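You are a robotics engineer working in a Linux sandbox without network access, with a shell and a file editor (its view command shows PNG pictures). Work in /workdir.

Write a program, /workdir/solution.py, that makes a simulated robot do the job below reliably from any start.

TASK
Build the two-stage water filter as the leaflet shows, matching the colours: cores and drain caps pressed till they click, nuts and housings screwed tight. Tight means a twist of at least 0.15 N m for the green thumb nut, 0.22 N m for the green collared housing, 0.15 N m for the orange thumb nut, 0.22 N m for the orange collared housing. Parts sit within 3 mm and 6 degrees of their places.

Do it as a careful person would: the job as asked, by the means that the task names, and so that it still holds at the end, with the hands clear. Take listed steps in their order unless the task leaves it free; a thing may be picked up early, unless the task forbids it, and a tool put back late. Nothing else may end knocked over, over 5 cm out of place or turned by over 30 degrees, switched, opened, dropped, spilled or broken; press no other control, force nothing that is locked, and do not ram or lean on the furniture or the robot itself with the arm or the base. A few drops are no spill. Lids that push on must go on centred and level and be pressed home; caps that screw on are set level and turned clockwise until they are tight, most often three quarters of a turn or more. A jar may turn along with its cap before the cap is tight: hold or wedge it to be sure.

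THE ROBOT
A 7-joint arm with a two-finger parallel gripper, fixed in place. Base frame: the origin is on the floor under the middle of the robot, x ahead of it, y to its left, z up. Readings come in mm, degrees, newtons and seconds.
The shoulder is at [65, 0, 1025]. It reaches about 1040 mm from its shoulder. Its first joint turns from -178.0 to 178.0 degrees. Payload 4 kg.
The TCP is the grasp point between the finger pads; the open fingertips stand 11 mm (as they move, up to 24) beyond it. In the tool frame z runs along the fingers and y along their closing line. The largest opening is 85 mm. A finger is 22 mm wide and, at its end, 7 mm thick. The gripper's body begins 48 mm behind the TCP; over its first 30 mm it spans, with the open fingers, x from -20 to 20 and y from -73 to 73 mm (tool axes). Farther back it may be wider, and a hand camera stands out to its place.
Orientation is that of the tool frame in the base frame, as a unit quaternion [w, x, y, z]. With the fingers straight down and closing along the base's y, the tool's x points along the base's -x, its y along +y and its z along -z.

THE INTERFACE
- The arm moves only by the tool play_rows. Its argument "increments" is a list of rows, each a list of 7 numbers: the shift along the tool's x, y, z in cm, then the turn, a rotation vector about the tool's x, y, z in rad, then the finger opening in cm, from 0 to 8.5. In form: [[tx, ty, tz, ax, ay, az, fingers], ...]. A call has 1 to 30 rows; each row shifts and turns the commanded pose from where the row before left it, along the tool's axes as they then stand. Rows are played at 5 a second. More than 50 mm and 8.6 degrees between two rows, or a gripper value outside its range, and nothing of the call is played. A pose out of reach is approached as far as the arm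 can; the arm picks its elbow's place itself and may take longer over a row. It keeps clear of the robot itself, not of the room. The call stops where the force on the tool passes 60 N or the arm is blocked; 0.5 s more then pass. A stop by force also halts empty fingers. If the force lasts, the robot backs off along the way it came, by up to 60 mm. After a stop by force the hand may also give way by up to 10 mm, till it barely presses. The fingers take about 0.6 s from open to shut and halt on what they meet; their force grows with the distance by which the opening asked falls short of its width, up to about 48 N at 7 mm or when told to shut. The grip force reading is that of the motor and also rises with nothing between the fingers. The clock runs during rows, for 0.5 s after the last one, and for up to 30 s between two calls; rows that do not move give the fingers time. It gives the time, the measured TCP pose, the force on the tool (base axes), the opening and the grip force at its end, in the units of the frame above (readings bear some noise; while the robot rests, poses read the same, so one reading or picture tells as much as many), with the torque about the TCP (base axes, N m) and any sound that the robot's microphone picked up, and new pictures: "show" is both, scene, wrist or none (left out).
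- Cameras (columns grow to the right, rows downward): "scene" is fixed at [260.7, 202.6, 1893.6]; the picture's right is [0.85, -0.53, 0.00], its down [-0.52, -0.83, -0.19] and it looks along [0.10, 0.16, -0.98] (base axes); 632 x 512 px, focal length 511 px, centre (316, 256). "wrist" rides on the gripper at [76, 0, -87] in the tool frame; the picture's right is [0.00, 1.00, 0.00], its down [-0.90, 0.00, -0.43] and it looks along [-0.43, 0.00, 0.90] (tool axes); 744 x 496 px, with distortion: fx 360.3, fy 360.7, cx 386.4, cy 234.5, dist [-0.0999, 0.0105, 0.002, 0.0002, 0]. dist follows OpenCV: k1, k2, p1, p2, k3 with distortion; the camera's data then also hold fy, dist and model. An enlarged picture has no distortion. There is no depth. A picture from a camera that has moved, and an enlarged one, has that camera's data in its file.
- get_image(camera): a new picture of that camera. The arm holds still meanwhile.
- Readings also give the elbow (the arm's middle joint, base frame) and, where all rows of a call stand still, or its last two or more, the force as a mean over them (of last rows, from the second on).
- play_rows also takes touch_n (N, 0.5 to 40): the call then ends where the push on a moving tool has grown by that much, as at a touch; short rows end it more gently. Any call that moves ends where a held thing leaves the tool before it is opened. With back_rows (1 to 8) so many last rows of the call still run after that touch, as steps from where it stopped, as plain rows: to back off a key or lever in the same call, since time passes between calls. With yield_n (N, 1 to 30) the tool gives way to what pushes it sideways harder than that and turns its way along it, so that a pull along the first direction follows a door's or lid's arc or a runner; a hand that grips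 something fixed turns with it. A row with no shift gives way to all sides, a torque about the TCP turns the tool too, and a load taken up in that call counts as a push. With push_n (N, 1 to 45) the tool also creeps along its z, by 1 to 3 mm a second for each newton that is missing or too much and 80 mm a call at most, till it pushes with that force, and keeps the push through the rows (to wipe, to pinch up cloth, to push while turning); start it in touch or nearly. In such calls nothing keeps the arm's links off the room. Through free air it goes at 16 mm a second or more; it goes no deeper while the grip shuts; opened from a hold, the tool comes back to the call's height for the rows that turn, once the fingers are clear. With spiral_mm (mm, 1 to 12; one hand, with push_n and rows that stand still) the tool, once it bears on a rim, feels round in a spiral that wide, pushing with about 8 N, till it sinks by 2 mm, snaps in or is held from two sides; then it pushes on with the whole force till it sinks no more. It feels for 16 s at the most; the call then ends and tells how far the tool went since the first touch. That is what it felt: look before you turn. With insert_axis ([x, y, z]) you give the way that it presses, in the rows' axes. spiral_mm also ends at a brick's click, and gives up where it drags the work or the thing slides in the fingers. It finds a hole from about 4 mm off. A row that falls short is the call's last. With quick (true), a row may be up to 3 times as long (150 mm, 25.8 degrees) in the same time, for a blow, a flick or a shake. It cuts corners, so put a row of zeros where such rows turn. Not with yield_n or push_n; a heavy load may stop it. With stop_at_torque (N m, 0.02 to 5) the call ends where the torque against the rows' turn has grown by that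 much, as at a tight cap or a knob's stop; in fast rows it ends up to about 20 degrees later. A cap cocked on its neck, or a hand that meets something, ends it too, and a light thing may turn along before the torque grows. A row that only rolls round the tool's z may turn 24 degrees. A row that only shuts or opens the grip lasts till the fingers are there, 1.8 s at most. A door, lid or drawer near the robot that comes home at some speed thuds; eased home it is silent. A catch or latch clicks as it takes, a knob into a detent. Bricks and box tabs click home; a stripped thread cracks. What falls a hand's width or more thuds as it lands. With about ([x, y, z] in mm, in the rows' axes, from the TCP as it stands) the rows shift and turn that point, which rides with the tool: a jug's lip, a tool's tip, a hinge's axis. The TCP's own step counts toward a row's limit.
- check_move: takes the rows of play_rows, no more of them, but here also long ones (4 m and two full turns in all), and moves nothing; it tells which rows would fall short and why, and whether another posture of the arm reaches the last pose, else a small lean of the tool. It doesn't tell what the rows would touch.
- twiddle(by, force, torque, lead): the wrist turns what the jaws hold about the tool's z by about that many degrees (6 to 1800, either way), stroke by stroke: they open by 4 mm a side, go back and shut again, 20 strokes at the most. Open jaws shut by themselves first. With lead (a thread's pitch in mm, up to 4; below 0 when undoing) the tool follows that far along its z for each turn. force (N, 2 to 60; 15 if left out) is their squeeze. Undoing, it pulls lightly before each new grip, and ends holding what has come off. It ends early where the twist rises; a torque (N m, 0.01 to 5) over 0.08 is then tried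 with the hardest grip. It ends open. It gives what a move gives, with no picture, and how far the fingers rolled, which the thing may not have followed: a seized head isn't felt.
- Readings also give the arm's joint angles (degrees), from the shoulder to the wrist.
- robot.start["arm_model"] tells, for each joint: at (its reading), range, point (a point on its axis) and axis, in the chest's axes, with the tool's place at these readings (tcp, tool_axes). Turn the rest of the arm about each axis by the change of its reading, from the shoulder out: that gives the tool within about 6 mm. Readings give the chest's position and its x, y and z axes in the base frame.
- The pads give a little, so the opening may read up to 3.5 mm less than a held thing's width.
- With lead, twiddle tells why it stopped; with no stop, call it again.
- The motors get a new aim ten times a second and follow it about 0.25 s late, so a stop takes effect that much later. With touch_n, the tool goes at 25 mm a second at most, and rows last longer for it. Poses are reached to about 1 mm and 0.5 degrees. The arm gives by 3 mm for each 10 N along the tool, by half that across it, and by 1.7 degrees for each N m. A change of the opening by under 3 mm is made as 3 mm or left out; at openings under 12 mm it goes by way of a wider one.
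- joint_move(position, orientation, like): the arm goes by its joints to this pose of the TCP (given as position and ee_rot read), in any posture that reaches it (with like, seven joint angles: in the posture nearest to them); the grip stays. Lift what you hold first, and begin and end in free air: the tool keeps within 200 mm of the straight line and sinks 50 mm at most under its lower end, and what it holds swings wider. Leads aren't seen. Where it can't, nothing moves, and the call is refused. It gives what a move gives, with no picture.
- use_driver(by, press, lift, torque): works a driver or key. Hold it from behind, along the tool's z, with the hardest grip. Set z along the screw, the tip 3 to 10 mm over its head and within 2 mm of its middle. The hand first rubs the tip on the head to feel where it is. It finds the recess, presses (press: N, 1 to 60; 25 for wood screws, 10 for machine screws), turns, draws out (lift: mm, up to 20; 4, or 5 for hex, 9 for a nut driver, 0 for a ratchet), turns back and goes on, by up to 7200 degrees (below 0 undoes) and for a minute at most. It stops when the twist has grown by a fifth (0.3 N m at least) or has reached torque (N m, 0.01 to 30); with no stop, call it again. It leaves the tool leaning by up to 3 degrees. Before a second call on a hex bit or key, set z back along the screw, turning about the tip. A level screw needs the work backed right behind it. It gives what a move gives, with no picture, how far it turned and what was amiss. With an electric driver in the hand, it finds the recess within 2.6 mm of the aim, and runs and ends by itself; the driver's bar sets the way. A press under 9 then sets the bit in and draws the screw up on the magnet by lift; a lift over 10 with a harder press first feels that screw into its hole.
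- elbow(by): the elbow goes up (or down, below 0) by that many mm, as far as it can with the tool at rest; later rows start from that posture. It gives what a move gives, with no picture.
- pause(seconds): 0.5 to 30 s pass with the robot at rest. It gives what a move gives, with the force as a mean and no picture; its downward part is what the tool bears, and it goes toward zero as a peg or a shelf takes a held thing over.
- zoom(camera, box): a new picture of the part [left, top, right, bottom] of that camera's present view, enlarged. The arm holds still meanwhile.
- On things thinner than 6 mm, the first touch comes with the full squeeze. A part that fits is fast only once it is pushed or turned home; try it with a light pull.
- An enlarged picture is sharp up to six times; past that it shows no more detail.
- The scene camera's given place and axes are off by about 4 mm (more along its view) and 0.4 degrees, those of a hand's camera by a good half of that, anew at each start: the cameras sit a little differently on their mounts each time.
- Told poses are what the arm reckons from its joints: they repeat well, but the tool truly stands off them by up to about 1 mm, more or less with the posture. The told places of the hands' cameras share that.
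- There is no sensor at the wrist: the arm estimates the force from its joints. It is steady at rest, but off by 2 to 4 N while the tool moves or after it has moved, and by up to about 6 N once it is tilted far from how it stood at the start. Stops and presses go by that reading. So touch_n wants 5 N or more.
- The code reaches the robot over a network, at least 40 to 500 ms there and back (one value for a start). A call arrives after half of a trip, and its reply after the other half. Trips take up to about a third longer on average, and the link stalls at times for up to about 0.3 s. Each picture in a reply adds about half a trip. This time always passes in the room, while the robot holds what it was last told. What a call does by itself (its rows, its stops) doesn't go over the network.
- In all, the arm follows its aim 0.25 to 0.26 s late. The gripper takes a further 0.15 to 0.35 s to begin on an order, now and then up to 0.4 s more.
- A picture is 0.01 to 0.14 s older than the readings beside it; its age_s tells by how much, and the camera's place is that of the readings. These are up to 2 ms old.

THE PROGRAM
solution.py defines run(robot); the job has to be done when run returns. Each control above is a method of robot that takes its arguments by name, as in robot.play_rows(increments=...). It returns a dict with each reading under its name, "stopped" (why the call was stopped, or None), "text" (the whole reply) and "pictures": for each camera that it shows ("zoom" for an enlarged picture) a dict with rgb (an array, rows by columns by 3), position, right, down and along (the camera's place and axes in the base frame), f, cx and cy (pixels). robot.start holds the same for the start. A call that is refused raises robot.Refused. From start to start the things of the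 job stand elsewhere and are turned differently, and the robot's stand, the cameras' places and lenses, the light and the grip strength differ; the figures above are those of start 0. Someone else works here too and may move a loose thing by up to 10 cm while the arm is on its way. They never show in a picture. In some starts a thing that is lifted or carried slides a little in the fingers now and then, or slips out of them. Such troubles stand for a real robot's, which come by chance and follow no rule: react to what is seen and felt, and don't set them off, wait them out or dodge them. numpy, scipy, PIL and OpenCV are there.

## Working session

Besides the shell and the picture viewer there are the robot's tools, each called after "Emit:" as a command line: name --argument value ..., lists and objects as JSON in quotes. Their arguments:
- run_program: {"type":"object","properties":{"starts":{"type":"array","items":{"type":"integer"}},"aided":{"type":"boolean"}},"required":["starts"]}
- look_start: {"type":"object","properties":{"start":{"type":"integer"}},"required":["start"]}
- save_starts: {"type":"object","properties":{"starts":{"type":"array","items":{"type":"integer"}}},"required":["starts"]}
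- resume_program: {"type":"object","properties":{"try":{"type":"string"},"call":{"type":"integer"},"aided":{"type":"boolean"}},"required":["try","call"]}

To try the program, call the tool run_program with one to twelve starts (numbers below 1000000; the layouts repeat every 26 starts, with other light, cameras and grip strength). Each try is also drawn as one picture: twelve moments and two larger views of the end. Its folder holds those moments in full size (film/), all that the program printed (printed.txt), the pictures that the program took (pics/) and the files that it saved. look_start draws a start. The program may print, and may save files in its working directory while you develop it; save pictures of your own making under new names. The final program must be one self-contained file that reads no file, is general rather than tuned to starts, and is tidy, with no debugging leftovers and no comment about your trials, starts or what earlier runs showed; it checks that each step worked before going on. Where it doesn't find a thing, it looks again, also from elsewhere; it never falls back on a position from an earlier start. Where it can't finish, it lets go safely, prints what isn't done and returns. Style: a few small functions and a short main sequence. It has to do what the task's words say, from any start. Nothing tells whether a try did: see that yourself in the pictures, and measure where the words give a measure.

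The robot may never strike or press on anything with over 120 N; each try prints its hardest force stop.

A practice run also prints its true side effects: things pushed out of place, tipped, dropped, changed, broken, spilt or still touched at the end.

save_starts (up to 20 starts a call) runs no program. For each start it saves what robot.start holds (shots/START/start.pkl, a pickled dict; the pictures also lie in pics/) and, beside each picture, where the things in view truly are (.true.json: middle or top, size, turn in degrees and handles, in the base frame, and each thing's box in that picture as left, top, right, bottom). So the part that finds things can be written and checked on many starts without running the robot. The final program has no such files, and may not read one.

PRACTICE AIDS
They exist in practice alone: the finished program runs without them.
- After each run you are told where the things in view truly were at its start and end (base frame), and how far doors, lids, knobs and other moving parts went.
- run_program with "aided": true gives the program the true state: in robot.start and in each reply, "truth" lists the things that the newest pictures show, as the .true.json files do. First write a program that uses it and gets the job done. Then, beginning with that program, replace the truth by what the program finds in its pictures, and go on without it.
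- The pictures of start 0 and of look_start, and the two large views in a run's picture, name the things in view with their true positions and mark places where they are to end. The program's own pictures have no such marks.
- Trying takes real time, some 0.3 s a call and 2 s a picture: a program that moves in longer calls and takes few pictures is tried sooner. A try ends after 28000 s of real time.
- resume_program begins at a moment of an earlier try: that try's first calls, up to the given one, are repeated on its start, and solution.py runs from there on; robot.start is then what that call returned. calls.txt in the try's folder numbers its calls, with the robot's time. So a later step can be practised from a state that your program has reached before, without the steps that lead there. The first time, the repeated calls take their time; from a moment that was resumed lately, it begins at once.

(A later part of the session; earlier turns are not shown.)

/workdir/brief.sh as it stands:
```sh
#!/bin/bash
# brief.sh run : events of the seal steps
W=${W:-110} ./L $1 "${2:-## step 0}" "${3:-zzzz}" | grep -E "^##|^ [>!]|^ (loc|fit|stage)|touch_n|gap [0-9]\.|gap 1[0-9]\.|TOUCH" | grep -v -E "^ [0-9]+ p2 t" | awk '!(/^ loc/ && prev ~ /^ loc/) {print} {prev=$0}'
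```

```bash
cd /workdir && cat src/g_plan.py src/z_main.py src/j_fasten.py
```

```text
# ---------------------------------------------------------------- choosing grasps

HOVER, AMPLE_ROOM = 70, 6
# Where the fingers may take a part, best first: a height on its axis, and how far the fingertips go past that.
STANDING_HOLDS = {"seal": [(-1.5, 0)], "core": [(38, 0)], "housing": [(62, 0)], "disc": [(1.5, 0), (5, 0)],
                  "nut": [(1.5, 0), (5, 0)], "cap": [(4, 0), (8, 0)]}
LYING_HOLDS = {"seal": [(2, 4)], "core": [(38, 6.5), (46, 5), (31, 5), (55, 4), (30, 3)],
               "housing": [(50, 14), (62, 9), (40, 9), (72, 6)], "disc": [(4, 8)], "nut": [(5, 8)], "cap": [(8, 6)]}


@dataclass
class Grasp:
    part: Part
    pose: np.ndarray
    width: float
    opening: float
    strain: float = 0.0
    merit: float = -100.0

    @property
    def held(self):
        """The part in the tool's frame."""
        return Part(self.part.kind, np.linalg.inv(self.pose) @ self.part.pose)


def ways_to_take(part):
    """Orientations of the tool that close across a part's axis: the part turned to match, the axes and their strain."""
    if part.tilt < 45:
        for yaw, lean in itertools.product(range(0, 360, 10), (0, 6, -6, 12, -12, 18, 24, 30)):
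            axes = tool_axes(yaw, lean)
            yield part, axes, abs(lean) / 2 + 2 * abs(90 - angle_between(axes[:, 1], part.pose[:3, 2]))
        return
    for roll, flip, lean in itertools.product((0, 12, -12, 24, -24), (0, 180), range(-60, 61, 6)):
        rolled = turn(part.pose[:3, 2], roll)
        axes = rolled @ tool_axes(heading(part.pose[:3, 2]) + flip, lean)
        lean_upright = min(angle_between(axes[:, 2], -part.pose[:3, 2]), 90)
        strain = (lean / 40) ** 2 + (lean_upright / 40) ** 2 - 2.5 + abs(roll) / 6
        yield Part(part.kind, swung(part.pose, rolled, part.middle)), axes, strain


def grasps(part, table):
    holds = (STANDING_HOLDS if part.tilt < 45 else LYING_HOLDS)[part.kind.form]
    for turned, axes, strain in ways_to_take(part):
        for (rank, (along, past)), spare in itertools.product(enumerate(holds), (11, 6)):
            width = next(2 * r for low, high, r in part.kind.solids + part.kind.glass if low <= max(along, 0) <= high)
            point, droop = carried(part.pose, along * Z), 11 * abs(axes[2, 0]) + (width / 2 + 10) * abs(axes[2, 1])
            if part.tilt < 45:
                point = point + droop * Z + 12 * axes[:, 2] * [1, 1, 0]
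            past = min(past, (point[2] - droop - table - 1.5) / -axes[2, 2])
            if past > 2 or part.tilt < 45:
                yield Grasp(turned, pose_of(point - axes[:, 2] * (finger_reach(width) - past), axes), width,
                            width + spare, strain + 1.5 * rank + (11 - spare) / 2)


def best_of(arm, options, room_for):
    """The grasp with the most room for the least strain. Its merit is below 0 if none will do."""
    rated = []
    for grasp in options:
        yaw = yaw_lean_roll(grasp.pose)[0] - heading(grasp.pose[:3, 3] - arm.shoulder)
        rated.append((1 + (grasp.strain + abs(wrap(yaw)) / 60 + angle_apart(arm.pose, grasp.pose) / 45) / 15, grasp))
    best = Grasp(None, None, 0, 0)
    for burden, grasp in sorted(rated, key=lambda rating: rating[0]):
        if AMPLE_ROOM / burden <= best.merit:
            break
        room = min(room_for(grasp), AMPLE_ROOM)
        best = max(best, replace(grasp, merit=min(room, room / burden)), key=lambda grasp: grasp.merit)
    return best


def room_for_hand(arm, bench, grasp, without):
    """How many mm the open hand has to spare in a grasp."""
    if not (in_reach(arm.shoulder, grasp.pose) and in_reach(arm.shoulder, shifted(grasp.pose, HOVER * Z), 8)):
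        return -100
    hand = hand_points(grasp.opening)
    points, body = carried(grasp.pose, hand), hand[:, 2] < -40
    blocks = bench.blocks(without)
    if isinstance(without, Part):
        blocks += [own for own in part_blocks(without.kind, without.pose) if own[4] + own[5] > grasp.width / 2 + 4]
    return min((distances(points, blocks) - 0.5 - 5 * body).min(), points[body, 2].min() - bench.table - 8)


def best_placing(arm, bench, grasp, goal, stage=None):
    """The same grasp with its part at a goal, turned about the vertical as suits the hand best."""
    kind, pose = grasp.part.kind, goal @ np.linalg.inv(grasp.held.pose)
    middle = Part(kind, goal).middle
    options = [replace(grasp, part=Part(kind, swung(goal, spin, middle)), pose=swung(pose, spin, middle))
               for spin in (turn(Z, angle) for angle in range(0, 360, 10)) if pose[2, 2] < -0.1]
    return best_of(arm, options, lambda placing: room_for_hand(arm, bench, placing, stage))


def better_place(arm, bench, grasp, step=None):
    """A placing on free table; with a step, one from which the part can be taken straight to its place."""
    kind, spots = grasp.part.kind, bench.free_spots(arm.shoulder)
    tilt, height = min(kind.rests, key=lambda rest: abs(rest[0] - grasp.part.tilt))
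    righted = turn(np.cross(Z, grasp.part.pose[:3, 2]), tilt - grasp.part.tilt)
    for spot, towards in itertools.product(spots, (90, -90, 60, -60, 120, -120)):
        spin = turn(Z, heading(spot - arm.shoulder) + towards - yaw_lean_roll(grasp.pose)[0])
        part = Part(kind, swung(grasp.part.pose, spin @ righted, grasp.part.middle))
        part.pose[:3, 3] += [*(spot - part.middle)[:2], bench.table + height - part.pose[2, 3]]
        placing = replace(grasp, part=part, pose=part.pose @ np.linalg.inv(grasp.held.pose))
        if room_for_hand(arm, bench, placing, None) > 3 and best_grasp(arm, bench, part, step).merit > 3:
            return placing
    raise Trouble(f"there is no free place for the {kind.name}")


def best_grasp(arm, bench, part, step=None):
    """The best grasp of a loose part; with a step, one that also has room at its place."""
    placings = {}

    def room_for(grasp):
        room = room_for_hand(arm, bench, grasp, part)
        if step is None or room < 0:
            return room
        hold = tuple(np.round(grasp.held.pose[:3, 2:] * [20, 0.1]).ravel())
        if hold not in placings:
            placing = best_placing(arm, bench, grasp, bench.goal(step), step.stage)
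            placings[hold] = room_for_hand(arm, bench, placing, step.stage) if placing.part else -100
        return min(room, placings[hold])

    return best_of(arm, grasps(part, bench.table), room_for)
# ---------------------------------------------------------------- the job

ATTEMPTS = 8
FASTEN = {"seal": push_down, "disc": push_down, "core": press_home, "cap": press_home,
          "nut": screw_tight, "housing": screw_tight}


def take_stock(arm, bench, step):
    """Looks whether the step's part is in its seat, fast or not. One that lies askew on the stage counts as loose."""
    hover(arm, bench, step)
    part = find_on_stage(arm, bench, step, step.loose)
    bench.built.pop(step, None)
    if part:
        bench.loose = [other for other in bench.loose if not other.overlaps(part)]
    if sits_loosely(bench, step, part):
        bench.built[step] = Part(step.kind, bench.goal(step, step.loose))
    elif part:
        bench.loose.append(part)


def do_step(arm, bench, step):
    """Places a part and makes it fast. After any trouble it frees the hand and goes on from what it then sees."""
    for attempt in range(ATTEMPTS):
        try:
            if attempt:
                take_stock(arm, bench, step)
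            if step not in bench.built:
                (place_seal if step.kind is SEAL else place_part)(arm, bench, step)
            FASTEN[step.kind.form](arm, bench, step)
            bench.built[step] = Part(step.kind, bench.goal(step))
            return
        except Trouble as trouble:
            print(f"Trouble with {step}: {trouble}.")
            free_hand(arm, bench)
    raise Trouble(f"{step} could not be fitted")


def run(robot):
    arm, bench, steps = Arm(robot), Bench(USUAL_TABLE_HEIGHT), leaflet_steps()
    try:
        find_manifold(arm, bench)
        calibrate(arm, bench)
        survey(arm, bench)
        while steps:
            if abs(arm.joints[2]) > 35:
                arm.unwind(bench.table)
            do_step(arm, bench, steps[0])
            steps.pop(0)
        print("The filter is built.")
    except (Trouble, robot.Refused) as trouble:
        print(f"Stopped: {trouble}. Not done:", *steps, sep="\n  ")
    with contextlib.suppress(Trouble, robot.Refused):
        free_hand(arm, bench)
# ---------------------------------------------------------------- making parts fast

# For pressing: the opening of the fingers, the height on the part at which their tips bear, and the forces in N.
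PRESSES = {"seal": (49, 4, (20, 28, 36, 45)), "disc": (19, 8, (8,)),
           "core": (17, 15, (20, 35, 45)), "cap": (5, 14, (20, 35, 45))}
FLUSH_OPENING = 36
# For screwing: the width that the fingers take, the height of their tips, the thread's pitch and the twist in N m.
THREADS = {"nut": (30, 5.5, 1.25, 0.45), "housing": (53, 66, 2.0, 0.55)}
HALF_STROKE = 72


def hover(arm, bench, step, opening=85, height=0.0):
    """Brings the open hand over a stage. Gives the pose in which fingers so far apart reach a height on the part."""
    goal = bench.goal(step)
    upright = Grasp(Part(step.kind, goal), pose_of(goal[:3, 3] + (height + finger_reach(opening)) * Z, tool_axes(0)),
                    opening, opening)
    pose = best_placing(arm, bench, upright, goal, step.stage).pose
    top = max(bench.top_of(step.stage) - goal[2, 3], step.loose + step.kind.length)
    arm.travel(shifted(pose, (top - height + 35) * Z), bench, opening=85)
    return pose


def find_on_stage(arm, bench, step, above=0.0):
    """The step's part as the hand camera sees it on its stage, or None. It is expected so far above its place."""
    kind, goal = step.kind, bench.goal(step)
    heights = np.arange(0, np.clip(bench.top_of(step.stage) - goal[2, 3] - 12, step.loose + 7, 50), 6)
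    poses = [shifted(goal, height * Z) for height in heights]
    view = arm.look_at(np.concatenate([hull_points(kind, pose, 7) for pose in poses]), bench.screens(step))
    least, sure = (0.85, 0.88) if kind.glass else (0.68, 0.99)
    part = locate(view, kind, [bench.goal(step, above)], 1)
    if part.score < sure:
        other = locate(view, kind, poses, 1)
        other = locate(view, kind, [other.pose, *aslant(kind, other.middle, 14)], 1)
        part = other if 1 - other.score < (1 - part.score) / 2 else part
    clear = part.score > least and has_colour(view, part)
    return part if clear and part.pose[2, 3] > goal[2, 3] - 4.5 else None


def sits(bench, step, part, above=3.0, tilt=5.0):
    """Whether a part that was seen is on its stage's axis, no higher above its place and no more aslant than this."""
    if part is None:
        return False
    off = part.middle - carried(bench.goal(step), step.kind.length / 2 * Z)
    return np.hypot(*off[:2]) < 3 and off[2] < above and part.tilt < tilt


def sits_loosely(bench, step, part):
    return sits(bench, step, part, step.loose + 4.5, 20 if step.kind is SEAL else 8)


def check_seat(arm, bench, step):
    if not sits_loosely(bench, step, find_on_stage(arm, bench, step, step.loose)):
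        raise Trouble(f"the {step.kind.name} is not in its seat")


def bear_down(arm, pose, opening, forces, wipe=0 * X):
    """Sets the fingertips on a part and presses, harder and harder, until the hand has sunk to a pose.

    It gives up where the hand slides aside or the fingers jam.
    """
    arm.settle(pose_of([*pose[:2, 3], arm.pose[2, 3]], pose[:3, :3]), opening=opening)
    arm.feel(pose, step=3)
    for count, force in enumerate(forces):
        arm.press(force, wipe * (count == 0))
        off = arm.pose[:3, 3] - pose[:3, 3]
        if off[2] < 0.3 or np.linalg.norm(off[:2] - wipe[:2]) > 3.5 or arm.squeeze > 16:
            break


def push_down(arm, bench, step):
    """Pushes a seal or a disc that does not lie flat in its place, with a fingertip on its high and on its low side.

    A seal's high side is first wiped off the rim of the boss and pressed flush with its top.
    """
    opening, height, forces = PRESSES[step.kind.form]
    goal = bench.goal(step)[:3, 3]
    for _ in range(4):
        if sits(bench, step, find_on_stage(arm, bench, step), 2.5 if step.kind is SEAL else 3.5):
            return
        pose = hover(arm, bench, step, opening, height)
        part = find_on_stage(arm, bench, step, step.loose)
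        if not sits(bench, step, part, 50, 25):
            raise Trouble(f"the {step.kind.name} is not in its seat")
        high, ahead = unit((goal - carried(part.pose, 20 * Z)) * [1, 1, 0]), heading(goal - arm.shoulder)
        pose = pose_of(pose[:3, 3], tool_axes(ahead + (heading(high) - ahead) % 180 - 90))
        above = shifted(pose, (bench.top_of(step.stage) - goal[2] + 6) * Z)
        arm.travel(above, bench, opening=opening)
        if step.kind is SEAL and hull_points(SEAL, part.pose)[:, 2].max() > bench.bosses[step.stage][2] + 1.5:
            flush = pose_of(bench.bosses[step.stage] + (finger_reach(FLUSH_OPENING) + 0.5) * Z, pose[:3, :3])
            bear_down(arm, flush, FLUSH_OPENING, (12, 22, 32), 3 * high)
            arm.withdraw(20)
        bear_down(arm, pose, opening, forces)
        release(arm, 75)
    if not sits(bench, step, find_on_stage(arm, bench, step)):
        raise Trouble(f"the {step.kind.name} does not go down")


def press_home(arm, bench, step):
    """Presses a core or a cap from above, harder and harder, until it clicks."""
    opening, height, forces = PRESSES[step.kind.form]
    pose = hover(arm, bench, step, opening, height)
    check_seat(arm, bench, step)
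    arm.grip(opening)
    arm.settle(shifted(pose, (bench.top_of(step.stage) - bench.goal(step)[2, 3] - 8) * Z))
    arm.feel(shifted(pose, -2 * Z))
    for force in forces:
        if not arm.clicked:
            arm.press(force)
    if not arm.clicked:
        arm.play(shifted(arm.aim, -3 * Z), step=1.0, rest=3)
    release(arm, opening + 10)
    hover(arm, bench, step)
    if not (arm.clicked and sits(bench, step, find_on_stage(arm, bench, step))):
        raise Trouble(f"the {step.kind.name} does not click home")


def screw_tight(arm, bench, step):
    """Turns a nut or a housing clockwise until the twist has twice risen to its torque."""
    width, height, pitch, torque = THREADS[step.kind.form]
    place = hover(arm, bench, step, width + 12, height)[:3, 3]
    check_seat(arm, bench, step)
    pose = pose_of(place, tool_axes(heading(place - arm.shoulder) + HALF_STROKE))
    arm.travel(shifted(pose, 45 * Z), bench, opening=width + 12)
    arm.settle(shifted(pose, 20 * Z))
    arm.feel(pose)
    stops = 0
    for _ in range(7):
        stops = stops + 1 if arm.twist(720, torque, pitch) else 0
        if abs(arm.gap - width - 12) > 7:
            raise Trouble(f"what the fingers turn is not the {step.kind.name}")
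        if stops == 2:
            break
        arm.move(pose_of(place, arm.pose[:3, :3]), rest=1)
    arm.unwind(bench.table)
    hover(arm, bench, step)
    if not (stops == 2 and sits(bench, step, find_on_stage(arm, bench, step))):
        raise Trouble(f"the {step.kind.name} does not screw down tight")
```

```bash
cd /workdir && cat src/f_survey.py src/e_arm.py; cat dev.py build.py
```

```text
# ---------------------------------------------------------------- looking round

USUAL_TABLE_HEIGHT = 740
OUTLOOKS = [(470, 0), (470, -24), (470, 24), (470, 48), (350, 30), (350, 0), (350, -30), (470, -48),
            (600, -35), (600, -12), (600, 12), (600, 35), (400, 65), (400, -65)]


def outlook(arm, table, towards, radius, swing):
    """A pose from which the hand camera looks straight down on a good part of the table."""
    azimuth = heading(towards - arm.shoulder) + swing
    return pose_of([*(arm.shoulder + radius * turn(Z, azimuth)[:, 0])[:2], table + 350], tool_axes(azimuth, 28))


def chart_below(arm, table):
    view = arm.look()
    return Chart(view, view.on_level(view.centre, table + 5)[0])


def find_manifold(arm, bench):
    scene = View(arm.robot.start["pictures"]["scene"])
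    towards = scene.on_level(scene.centre, bench.table)[0]
    arm.move(shifted(arm.aim, Z * max(0, bench.table + 350 - arm.aim[2, 3])), opening=85, rest=1)
    for place in OUTLOOKS:
        arm.repose(outlook(arm, bench.table, towards, *place))
        if bench.find_bosses(chart_below(arm, bench.table)):
            return
    raise Trouble("the manifold is not in sight")


def sight_bosses(arm, bench):
    """Sees the bosses from several sides. A sight is a stage, the camera's told pose and the boss in its frame."""
    sights = []
    for yaw, height, aside in ((0, 260, 0), (100, 170, 45), (100, 70, -25), (0, 70, 0),
                               (-100, 70, -25), (-100, 170, 45), (0, 150, -80), (0, 150, 80)):
        axes = tool_axes(heading(bench.middle - arm.shoulder) + yaw)
        arm.travel(pose_of(bench.middle + height * Z + aside * axes[:, 1 if yaw == 0 else 0], axes), bench)
        poses = {stage: pose_of(top - BOSS[stage].length * Z) for stage, top in bench.bosses.items()}
        view = arm.look_at(np.concatenate([hull_points(BOSS[stage], poses[stage], 10) for stage in STAGES]))
        for stage in STAGES:
            pose, share = fit(view, BOSS[stage], poses[stage], [4 * X, 4 * Y, 4 * Z])
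            if share > 0.7:
                sights.append((stage, view.told, carried(np.linalg.inv(view.told) @ pose, BOSS[stage].length * Z)))
    if len(sights) < 10:
        raise Trouble("the bosses cannot be measured")
    return sights


def touch_boss(arm, bench):
    """The height of the bosses' tops, by touch."""
    over = pose_of(bench.bosses["green"] + finger_reach(15) * Z, tool_axes(heading(bench.middle - arm.shoulder)))
    arm.travel(shifted(over, 25 * Z), bench, opening=15)
    if not arm.feel(shifted(over, -20 * Z), step=2):
        raise Trouble("the boss cannot be felt")
    top = arm.pose[2, 3] - finger_reach(arm.gap)
    arm.rise(40)
    return top


def calibrate(arm, bench):
    """Finds how the hand camera sits on its mount, and with that where the bosses truly are."""
    sights, top = sight_bosses(arm, bench), touch_boss(arm, bench)

    def unpack(x):
        return (pose_of(x[:3], Rotation.from_rotvec(np.radians(x[3:6])).as_matrix()),
                {stage: np.array([*place, top]) for stage, place in zip(STAGES, x[6:10].reshape(2, 2))}, x[10])

    def misses(x):
        mount, bosses, scale = unpack(x)
        errors = [(carried(np.linalg.inv(told @ mount), bosses[stage]) - scale * seen, unit(seen))
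                  for stage, told, seen in sights]
        mostly_across = [error - 0.88 * ray * (error @ ray) for error, ray in errors]
        return np.concatenate([0.06 * x[:3], 0.5 * x[3:6], *mostly_across])

    guess = [0] * 6 + [value for stage in STAGES for value in bench.bosses[stage][:2]] + [1]
    arm.mount, bench.bosses, _ = unpack(optimize.least_squares(misses, guess, loss="soft_l1", f_scale=0.5).x)
    bench.table = top - bench.BOSS_HEIGHT


def survey(arm, bench):
    """Looks over the table from one place after another until the leaflet, the stand and all parts are found."""
    charts = []
    for place in OUTLOOKS:
        arm.travel(outlook(arm, bench.table, bench.middle, *place), bench, opening=85)
        charts.append(chart_below(arm, bench.table))
        if bench.leaflet or len(charts) >= 3 and bench.find_leaflet(charts):
            while charts:
                bench.observe(charts.pop(0))
            if bench.stand and all(len(bench.known(kind)) >= bench.needs(kind) for kind in LOOSE):
                return
    if not bench.leaflet:
        raise Trouble("the leaflet is not in sight")


def locate_stray(arm, bench, guess, eye):
    """Fits a part in any position and at any height, where it was guessed as seen from the eye."""
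    kind, ray = guess.kind, (eye - guess.middle) / (eye - guess.middle)[2]
    middles = [guess.middle + ray * height for height in range(0, bench.BOSS_HEIGHT, 8)]
    view = arm.look_at(np.concatenate([hull_points(kind, shifted(guess.pose, middle - guess.middle), 10)
                                       for middle in middles]))
    tilts = (guess.tilt - 15, guess.tilt + 15) if kind.length > 2 * kind.radius else (0, 25, 55, 85)
    part = locate(view, kind, [pose for middle in middles for pose in
                               (shifted(guess.pose, middle - guess.middle), *aslant(kind, middle, *tilts))])
    clear = part.score > 0.8 and (part.tilt > 45 or has_colour(view, part))
    return part if clear and not any(map(part.overlaps, bench.built.values())) else None


def search(arm, bench, kind):
    """Looks for missing parts of a kind: over the table, from the nearest places first, then at doubtful spots."""
    here, suspects = arm.pose[:3, 3], []
    poses = [outlook(arm, bench.table, bench.middle, *place) for place in OUTLOOKS]
    for pose in sorted(poses, key=lambda pose: np.linalg.norm(pose[:3, 3] + 60 * unit(pose[:3, 3] * [1, 1, 0]) - here)):
        arm.travel(pose, bench, opening=85)
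        chart = chart_below(arm, bench.table)
        bench.observe(chart, [kind])
        if len(bench.known(kind)) >= bench.needs(kind):
            return
        suspects += [(guess, chart.view.eye) for guess in bench.suspects(chart, kind)]
    for guess, eye in sorted(suspects, key=lambda suspect: -suspect[0].score)[:8]:
        over = pose_of(guess.middle + 140 * Z, tool_axes(heading(guess.middle - arm.shoulder)))
        if in_reach(arm.shoulder, over):
            arm.travel(over, bench)
            part = locate_stray(arm, bench, guess, eye)
            if part and not any(map(part.overlaps, bench.loose)):
                bench.loose.append(part)
                return
    raise Trouble(f"the missing {kind.name} is nowhere to be seen")
# ---------------------------------------------------------------- the arm

class Arm:
    """Moves the tool to poses in the base frame and keeps the newest readings."""

    def __init__(self, robot):
        self.robot = robot
        self.mount = np.eye(4)
        axis, pitch_axis = robot.start["arm_model"]["point"][:2]
        self.shoulder = np.add(robot.start["chest position"], [*axis[:2], pitch_axis[2]])
        self.wide = robot.start["pictures"]["wrist"]
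        self.clicked = False
        self.load = None
        self.sides = itertools.cycle((0, 45, -45))
        self.note(robot.start)
        self.opening = self.gap
        self.camera_in_tool = np.linalg.inv(self.pose) @ View(self.wide).told

    def note(self, reply):
        w, x, y, z = reply["ee_rot"]
        self.aim = self.pose = pose_of(reply["position"], Rotation.from_quat([x, y, z, w]).as_matrix())
        self.gap, self.squeeze = reply["finger_gap"], reply["gripper_force"]
        self.joints = np.array(reply["joint angles"])
        self.clicked |= any(sound in str(reply.get("heard")) for sound in ("snap", "click"))
        return reply

    @property
    def holds(self):
        return self.load is not None and self.squeeze > 1.5 and self.gap > 2

    def row(self, step):
        return [*map(float, step[:3, 3] / 10), *map(float, Rotation.from_matrix(step[:3, :3]).as_rotvec()),
                float(np.clip(self.opening, 0, 85) / 10)]

    def play(self, *poses, opening=None, step=45.0, rest=0, **options):
        """Goes through the poses in straight lines. Gives why it stopped early, or None."""
        if opening is not None:
            self.opening = opening
        aims = [self.aim]
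        for pose in poses:
            aims += between(aims[-1], pose, step)
        aims += aims[-1:] * rest
        for first in range(0, len(aims) - 1, 30):
            batch = aims[first:first + 31]
            rows = [self.row(np.linalg.inv(a) @ b) for a, b in zip(batch, batch[1:])]
            stopped = self.note(self.robot.play_rows(increments=rows, show="none", **options))["stopped"]
            if stopped:
                return stopped.split(";")[0]
            self.aim = batch[-1]
        return None

    def move(self, *poses, **options):
        stopped = self.play(*poses, **options)
        if stopped:
            raise Trouble(f"the arm {stopped}")
        if np.linalg.norm(self.pose[:3, 3] - self.aim[:3, 3]) > 2.5 or angle_apart(self.pose, self.aim) > 1.2:
            self.aim = self.pose

    def settle(self, pose, within=0.5, **options):
        """Goes to a pose in free air and corrects what the arm misses it by."""
        for _ in range(4):
            self.move(pose, rest=1, step=20.0, **options)
            if np.linalg.norm(self.pose[:3, 3] - pose[:3, 3]) < within:
                return
            self.aim = pose_of((self.aim[:3, 3] + 2 * self.pose[:3, 3]) / 3, self.pose[:3, :3])
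        if np.linalg.norm(self.pose[:3, 3] - pose[:3, 3]) > 4 or angle_apart(self.pose, pose) > 3:
            raise Trouble("the arm does not get to its pose")

    def feel(self, pose, force=7, step=5.0):
        """Goes towards a pose until the tool touches something. Gives whether it did."""
        stopped = self.play(pose, step=step, touch_n=force)
        if stopped and "left the tool" in stopped:
            self.grip(self.opening)
            if self.holds or self.load is None:
                stopped = self.play(pose, step=step, touch_n=force)
        if stopped and "force" not in stopped:
            raise Trouble(f"the arm {stopped}")
        return bool(stopped)

    def press(self, force, wipe=0 * X, **options):
        """Pushes along the tool with a force, wiping so far over what it bears on."""
        self.play(shifted(self.aim, wipe), step=0.6, rest=8, push_n=force, **options)
        self.aim = self.pose

    def twist(self, by, torque, pitch):
        """Turns what is between the fingers. Gives whether the twist rose to the torque."""
        stopped = self.note(self.robot.twiddle(by=by, torque=torque, lead=pitch))["stopped"]
        self.opening = self.gap
        if stopped and "torque" not in stopped:
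            raise Trouble(f"the turning stopped: {stopped}")
        return bool(stopped)

    def rise(self, height, step=20.0):
        self.move(shifted(self.aim, height * Z), step=step, rest=1)

    def withdraw(self, height):
        """Rises with empty fingers, past the stop that may come as they part from a thing."""
        goal = shifted(self.pose, height * Z)
        if self.play(goal, step=25.0, rest=1):
            self.move(goal, step=25.0, rest=1)
        self.aim = self.pose

    def grip(self, opening):
        self.play(self.aim, opening=opening, rest=1)

    def repose(self, pose):
        """Goes to a pose high in the air by the joints, so that the elbow ends upright."""
        x, y, z, w = map(float, Rotation.from_matrix(pose[:3, :3]).as_quat())
        try:
            self.note(self.robot.joint_move(position=pose[:3, 3].tolist(), orientation=[w, x, y, z],
                                            like=joints_for(self.shoulder, pose).tolist()))
        except self.robot.Refused:
            self.move(*sweep(self.shoulder, self.aim, pose)[1:], rest=1)

    def unwind(self, table):
        """Rises well clear of everything and eases elbow and wrist, with the camera on another side each time."""
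        self.withdraw(max(0, table + 290 - self.pose[2, 3]))
        away = (self.pose[:3, 3] - self.shoulder) * [1, 1, 0]
        place = self.pose[:3, 3] - away + unit(away) * np.clip(np.linalg.norm(away), 380, 600)
        self.repose(pose_of(place, tool_axes(heading(away) + next(self.sides))))

    def travel(self, goal, bench, load=None, opening=None):
        """Rises until the way is clear, swings over to the goal and comes down on it."""
        points = hand_points(max(self.opening, opening or 0))
        if load:
            points = np.concatenate([points, hull_points(load.kind, load.pose)])
        blocks = bench.blocks() + [block(bench.middle, 0, 2000, 2000, bench.table)]
        for detour, height in itertools.product((False, True), bench.table + np.arange(40, 380, 20)):
            first, last = (shifted(pose, Z * max(0, height - pose[2, 3])) for pose in (self.aim, goal))
            way = sweep(self.shoulder, first, last, detour)
            if all(in_reach(self.shoulder, pose, 10) for pose in way[1:-1]) and all(
                    distances(carried(pose, points), blocks).min() > 20 for pose in way):
                self.move(first, *way, last, goal, rest=1, opening=opening)
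                return
        raise Trouble("there is no clear way for the arm")

    def look(self):
        return View(self.robot.get_image(camera="wrist")["pictures"]["wrist"], self.mount, (self.pose, self.gap))

    def look_at(self, points, screens=()):
        """An enlarged hand-camera picture that holds these points."""
        told = self.pose @ self.camera_in_tool
        lens = View({**self.wide, "position": told[:3, 3], "right": told[:3, 0], "down": told[:3, 1],
                     "along": told[:3, 2]}, self.mount)
        pixels = lens.project(points)
        half = lens.size / 2 * np.clip((np.ptp(pixels, axis=0) * 1.06 / lens.size).max(), 1 / 6, 0.9)
        middle = np.clip((pixels.min(axis=0) + pixels.max(axis=0)) / 2, half, lens.size - half)
        box = [int(v) for v in (*(middle - half), *(middle + half))]
        picture = self.robot.zoom(camera="wrist", box=box)["pictures"]["zoom"]
        return View(picture, self.mount, (self.pose, self.gap), screens)

    def measure(self, part, shifts, turns=()):
        """The part as an enlarged picture shows it near where it is expected."""
        view = self.look_at(hull_points(part.kind, part.pose, 4 + 2 * np.abs(shifts).max()))
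        return Part(part.kind, *fit(view, part.kind, part.pose, shifts, turns))


# ---- development hooks
import time as _time, pickle as _pickle, base64 as _b64, traceback as _tb, zlib as _zlib
np.set_printoptions(suppress=True,linewidth=220,precision=1)
_n=[0]; _calls=[0]; _last={}; _quiet=[0]; _logf=open('log.txt','w')
def log(*a): print(*a,file=_logf,flush=True)
def both(*a): print(*a); log(*a)
class Logged:
    def __init__(s,r): s._r=r; s.start=r.start; s.Refused=r.Refused
    def __getattr__(s,name):
        def call(**k):
            _calls[0]+=1
            r=getattr(s._r,name)(**k)
            _last.update(r)
            if name not in('zoom','get_image'):
                o={a:b for a,b in k.items() if a not in('increments','show','position','orientation','like','insert_axis')}
                st=(r['stopped'] or '').replace('the force on the tool changed by as much as was asked; the commanded pose now lies on the row\x27s line, as far along as the tool got','TOUCH')
                log('   ',_calls[0],name[:4],len(k.get('increments',[])),o or '','t',r['t'],r['position'],'F',r['wrist_force'],'gap',r['finger_gap'],r['gripper_force'],'q',np.round(r['joint angles']).astype(int),st[:260],r.get('heard',''))
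                if name=='twiddle' or 'spiral_mm' in k: log('        ',r['text'].replace('\n',' | ').split('1.0]]')[-1][:300])
            return r
        return call
def draw(view,kind,pose,img=None,col=(255,0,255)):
    img=view.rgb[:,:,::-1].copy() if img is None else img
    P,_=visible_edges(kind,pose,view.eye)
    for u,v in view.project(P[view.shows(P)]): cv2.circle(img,(int(round(u)),int(round(v))),1,col,-1)
    return img
_fit=fit
def fit(view,kind,pose,shifts,turns=()):
    p,s=_fit(view,kind,pose,shifts,turns)
    if not np.any(view.distortion):
        _n[0]+=1
        img=draw(view,kind,p)
        cv2.putText(img,f'{_n[0]} {kind.name} {s:.2f}',(5,22),0,.7,(0,255,255),2)
        cv2.imwrite(f'fit_{_n[0]:03d}.jpg',img)
        log('      fit',_n[0],kind.name,p[:3,3],'tilt %.1f'%angle_between(p[:3,2],Z),'moved',p[:3,3]-pose[:3,3],'%.1fdeg'%angle_between(p[:3,2],pose[:3,2]),'share %.2f'%s)
    return p,s
def trace(*names):
    for name in names:
        def wrapped(*a,_f=globals()[name],_name=name,**k):
            log(' >',_name,*[getattr(x,'name',x) for x in a if isinstance(x,(Kind,str))]); t=_time.process_time()
            try: r=_f(*a,**k)
            except Trouble as e: log(' !',_name,e); raise
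            g=r[1] if isinstance(r,tuple) and len(r)==2 else r
            if isinstance(g,Grasp) and g.part is not None: log(' <',_name,'merit %.1f'%g.merit,'ylr',np.array(yaw_lean_roll(g.pose)),'held',g.held.pose[:3,3],'cpu %.1f'%(_time.process_time()-t))
            elif isinstance(r,float): log(' <',_name,'%.1f'%r)
            return r
        globals()[name]=wrapped
def truth(arm,name,camera='wrist'):
    for t in arm.robot.get_image(camera=camera).get('truth',[]):
        if name in t['name']: both('   TRUE',t['name'],t['centre'],t['tilt'],t['foot_top_z'])
def save(arm,bench,tag):
    P=lambda L:[(p.kind.name,p.pose) for p in L]; S=leaflet_steps()
    d=dict(vars(bench),loose=P(bench.loose),built={S.index(s):p.pose for s,p in bench.built.items()})
    _pickle.dump((d,arm.mount,arm.shoulder,arm.camera_in_tool,{k:v for k,v in arm.wide.items() if k!='rgb'},_calls[0]),open(f'state_{tag}.pkl','wb'))
    log('== saved',tag,'call',_calls[0],'t',_last.get('t'))
def restore(robot,blob):
    d,mount,shoulder,cam,wide,_calls[0]=_pickle.loads(_zlib.decompress(_b64.b64decode(blob)))
    K={k.name:k for k in LOOSE}; P=lambda L:[Part(K[n],p) for n,p in L]; S=leaflet_steps()
    bench=Bench(740); bench.pegs=[np.array([*b[:2],758.]) for b in d['stand'][2:]]; vars(bench).update(d,loose=P(d['loose']),built={S[i]:Part(S[i].kind,p) for i,p in d['built'].items()})
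    arm=Arm.__new__(Arm); arm.robot,arm.mount,arm.shoulder,arm.camera_in_tool=robot,mount,shoulder,cam
    arm.wide=dict(wide,rgb=np.zeros((496,744,3),np.uint8)); arm.clicked=False; arm.load=None; arm.sides=itertools.cycle((0,45,-45)); arm.note(robot.start); arm.opening=arm.gap
    return arm,bench
_locate=locate
def locate(view,kind,guesses,*a):
    global fit
    keep,fit=fit,_fit
    try: p=_locate(view,kind,guesses,*a)
    finally: fit=keep
    _n[0]+=1; img=draw(view,kind,p.pose); cv2.putText(img,f'{_n[0]} {kind.name} {p.score:.2f}',(5,22),0,.7,(0,255,255),2); cv2.imwrite(f'fit_{_n[0]:03d}.jpg',img)
    log('      loc',_n[0],kind.name,p.pose[:3,3],'tilt %.1f'%p.tilt,'of',len(guesses),'share %.2f'%p.score)
    return p
_fos=find_on_stage
def find_on_stage(arm,bench,step,*a):
    p=_fos(arm,bench,step,*a); log('   stage',*([p.pose[:3,3]-bench.goal(step)[:3,3],'tilt %.1f'%p.tilt,'%.2f'%p.score] if p else [None])); return p
trace(*[n for n in ('find_manifold','calibrate','survey','search','approach','take','set_down','make_room','in_hand','deliver','tip_seal','pinch_seal','drop_seal','push_down','take_stock','locate_stray','press_home','screw_tight','free_hand','turn_over','is_on_stage') if n in globals()])
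_do_step=do_step
def do_step(arm,bench,step):
    save(arm,bench,'%02d'%leaflet_steps().index(step)); log('## step',leaflet_steps().index(step),step)
    _do_step(arm,bench,step)
_run=run
def run(robot):
    robot=Logged(robot)
    if not STATE: return _run(robot)
    arm,bench=restore(robot,STATE)
    try:
        for step in leaflet_steps()[len(bench.built):len(bench.built)+globals().get('COUNT',99)]:
            if abs(arm.joints[2])>35: arm.unwind(bench.table)
            do_step(arm,bench,step)
    except Trouble as e: both('Stopped',e)
import sys,glob,zlib,base64,pickle
src=''.join(open(f).read().rstrip('\n')+'\n\n\n' for f in sorted(glob.glob('/workdir/src/*.py')))
if len(sys.argv)>1:
    src+=open('/workdir/dev.py').read()
    if len(sys.argv)>2:
        raw=open(sys.argv[2],'rb').read(); print('resume at call',pickle.loads(raw)[-1])
        src+='STATE=%r\n'%base64.b64encode(zlib.compress(raw))
    else: src+='STATE=None\n'
    src+=open(sys.argv[1]).read()
src=src.rstrip('\n')+'\n'
compile(src,'solution.py','exec'); open('/workdir/solution.py','w').write(src)
```

```bash
cd /workdir && W=200 ./L 052 "## step 0" 2>/dev/null | head -5; ls runs | tail -30; cat L; W=200 ./brief.sh 052_start110 | head -80
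```

```text
## step 0 the black seal of the green stage
 > approach black seal
 29 p20 t 80.8 [405.9, 246.4, 852.5] gap 84.7 0.1 
 fit 17 black seal [404.2 245.4 758.9] tilt 0.0 moved [0.1 0.1 0. ] 0.0deg share 1.00
 < approach merit 5.9 ylr [50. 0. -0.] held [ 0. 0. 17.8] cpu 1.5
050_start78
050_start83
050_start84
050_start85
050_start86
051_start104
051_start105
051_start106
051_start107
051_start53
051_start56
051_start59
051_start78
051_start87
051_start88
051_start89
051_start90
052_start108
052_start109
052_start110
052_start111
052_start112
052_start113
052_start114
052_start115
052_start116
052_start130
052_start131
052_start87
053_start116
#!/bin/bash
# L run from [to]  : compact log
f=$(ls -d runs/$1*|head -1)/log.txt
sed -n "/${2:-saved survey}/,/${3:-zzzz}/p" $f | sed -E 's/ +/ /g; s/ q \[[^]]*\]//; s/; the commanded pose.*measured one//; s/ play / p/; s/F \[[^]]*\] //; s/stopped in row/row/' | cut -c1-${W:-130}
## step 0 the black seal of the green stage
 > approach black seal
 fit 17 black seal [534.9 227.7 758.1] tilt 0.0 moved [ 0.1 -0.1 0.2] 0.0deg share 1.00
 > tip_seal
 33 p10 {'touch_n': 8} t 78.0 [534.0, 227.8, 775.3] gap 69.2 0.0 
 loc 18 black seal [537. 225.4 758.3] tilt 4.1 of 13 share 1.00
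 > pinch_seal
 43 p8 {'touch_n': 6} t 94.8 [519.8, 243.3, 785.0] gap 20.0 0.0 row 8: TOUCH 
 45 p6 {'touch_n': 20} t 98.0 [519.3, 243.0, 809.9] gap 7.6 44.5 
 > drop_seal
 46 p15 t 101.2 [358.5, 469.1, 883.7] gap 3.9 0.0 row 14: the held thing left the tool 
 ! drop_seal the arm row 14: the held thing left the tool
 > free_hand
 49 p4 t 105.0 [358.6, 468.5, 953.9] gap 14.0 0.1 
 50 p5 t 106.6 [358.5, 468.1, 1030.0] gap 14.0 0.2 
 51 join 0 t 107.9 [358.5, 467.8, 1029.5] gap 14.0 0.2 
 > take_stock
 loc 19 black seal [377.7 450.4 791. ] tilt 13.1 of 1 share 0.48
 stage None
 > approach black seal
 > search black seal
 fit 22 black seal [491. 490.8 757.8] tilt 0.0 moved [ 0.8 2.1 -0.1] 0.0deg share 0.49
 > locate_stray
 loc 23 black seal [492.9 490.5 750.4] tilt 20.6 of 208 share 0.94
 > pinch_seal
 63 p8 {'touch_n': 6} t 158.2 [518.0, 484.8, 794.4] gap 20.5 0.2 row 5: TOUCH 
 ! pinch_seal the fingers missed the seal's wall
 > free_hand
 67 p4 t 163.4 [517.5, 484.7, 865.3] gap 15.2 0.1 
 68 p8 t 165.6 [517.9, 484.6, 1029.0] gap 14.7 0.1 
 69 join 0 t 167.7 [472.2, 436.2, 1029.0] gap 14.7 0.0 
 > take_stock
 loc 24 black seal [377.7 450.5 791.2] tilt 13.1 of 1 share 0.48
 stage None
 > approach black seal
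 fit 27 black seal [601.3 160.8 758. ] tilt 0.0 moved [0. 0.1 0.1] 0.0deg share 1.00
 > tip_seal
 76 p10 {'touch_n': 8} t 182.3 [601.0, 161.6, 775.2] gap 69.2 0.0 
 loc 28 black seal [595.1 164. 758.2] tilt 0.8 of 13 share 1.00
 > approach black seal
 fit 29 black seal [594.8 164.1 757.9] tilt 0.0 moved [ 0.2 -0.1 0. ] 0.0deg share 1.00
 > tip_seal
 87 p10 {'touch_n': 8} t 201.3 [595.2, 164.2, 775.4] gap 69.2 0.1 
 loc 30 black seal [597.7 156.1 757.8] tilt 12.5 of 13 share 1.00
 > pinch_seal
 93 p8 t 212.0 [593.1, 180.5, 817.9] gap 19.6 0.1 
 98 p8 {'touch_n': 6} t 218.2 [593.3, 179.9, 784.9] gap 19.6 0.1 
 100 p6 {'touch_n': 20} t 221.6 [593.0, 179.9, 809.9] gap 7.6 39.6 
 > drop_seal
 101 p17 t 225.6 [372.4, 475.7, 878.8] gap 7.6 39.7 
 loc 31 black seal [378. 451.7 857.6] tilt 3.0 of 6 share 1.00
 103 p4 t 227.6 [370.9, 473.9, 829.0] gap 7.6 38.5 
 107 p6 {'touch_n': 6} t 232.3 [371.1, 473.7, 824.8] gap 7.6 39.2 row 6: TOUCH 
 110 p4 t 236.1 [371.4, 473.7, 825.8] gap 16.1 0.2 
 111 p4 t 237.5 [371.3, 473.1, 896.0] gap 16.1 0.0 
 loc 32 black seal [377.7 451.3 786.4] tilt 4.8 of 1 share 0.79
 stage [ 0. -0.5 9.7] tilt 10.2 1.00
 loc 35 black seal [377.2 451.2 794. ] tilt 10.6 of 1 share 1.00
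 stage [ 0.2 -0.3 10.2] tilt 10.6 1.00
 121 p3 {'touch_n': 7} t 253.7 [376.9, 451.5, 825.2] gap 36.3 0.0 
 130 p6 {'touch_n': 7} t 268.0 [377.2, 452.0, 823.0] gap 49.7 0.1 row 4: TOUCH 
 loc 36 black seal [377.8 451.4 783.6] tilt 2.0 of 1 share 0.99
 stage [ 0.8 -0.1 -0.2] tilt 2.0 0.99
## step 1 the black seal of the orange stage
 > approach black seal
 fit 37 black seal [494.6 491. 750. ] tilt 20.6 moved [ 1.7 0.5 -0.4] 0.0deg share 0.91
 > pinch_seal
 139 p18 t 290.0 [517.3, 494.8, 814.4] gap 19.6 0.0 
 142 p8 {'touch_n': 6} t 294.2 [518.3, 495.0, 784.4] gap 19.6 0.6 
 144 p6 {'touch_n': 20} t 301.0 [518.2, 495.4, 792.1] gap 3.7 0.0 row 3: the held thing left the tool 
 146 p3 {'touch_n': 20} t 303.2 [517.8, 494.8, 804.7] gap 3.7 0.0 
 ! pinch_seal the black seal slipped from the fingers
 > free_hand
 149 p4 t 307.0 [517.9, 494.8, 875.2] gap 13.6 0.0 
 150 p8 t 309.0 [517.4, 494.2, 1013.1] gap 13.6 0.0 
 151 join 0 t 314.7 [467.4, 440.3, 1013.5] gap 13.6 0.0 
 > take_stock
 loc 38 black seal [450.9 376.8 791.4] tilt 13.2 of 1 share 0.46
 stage None
 > approach black seal
```

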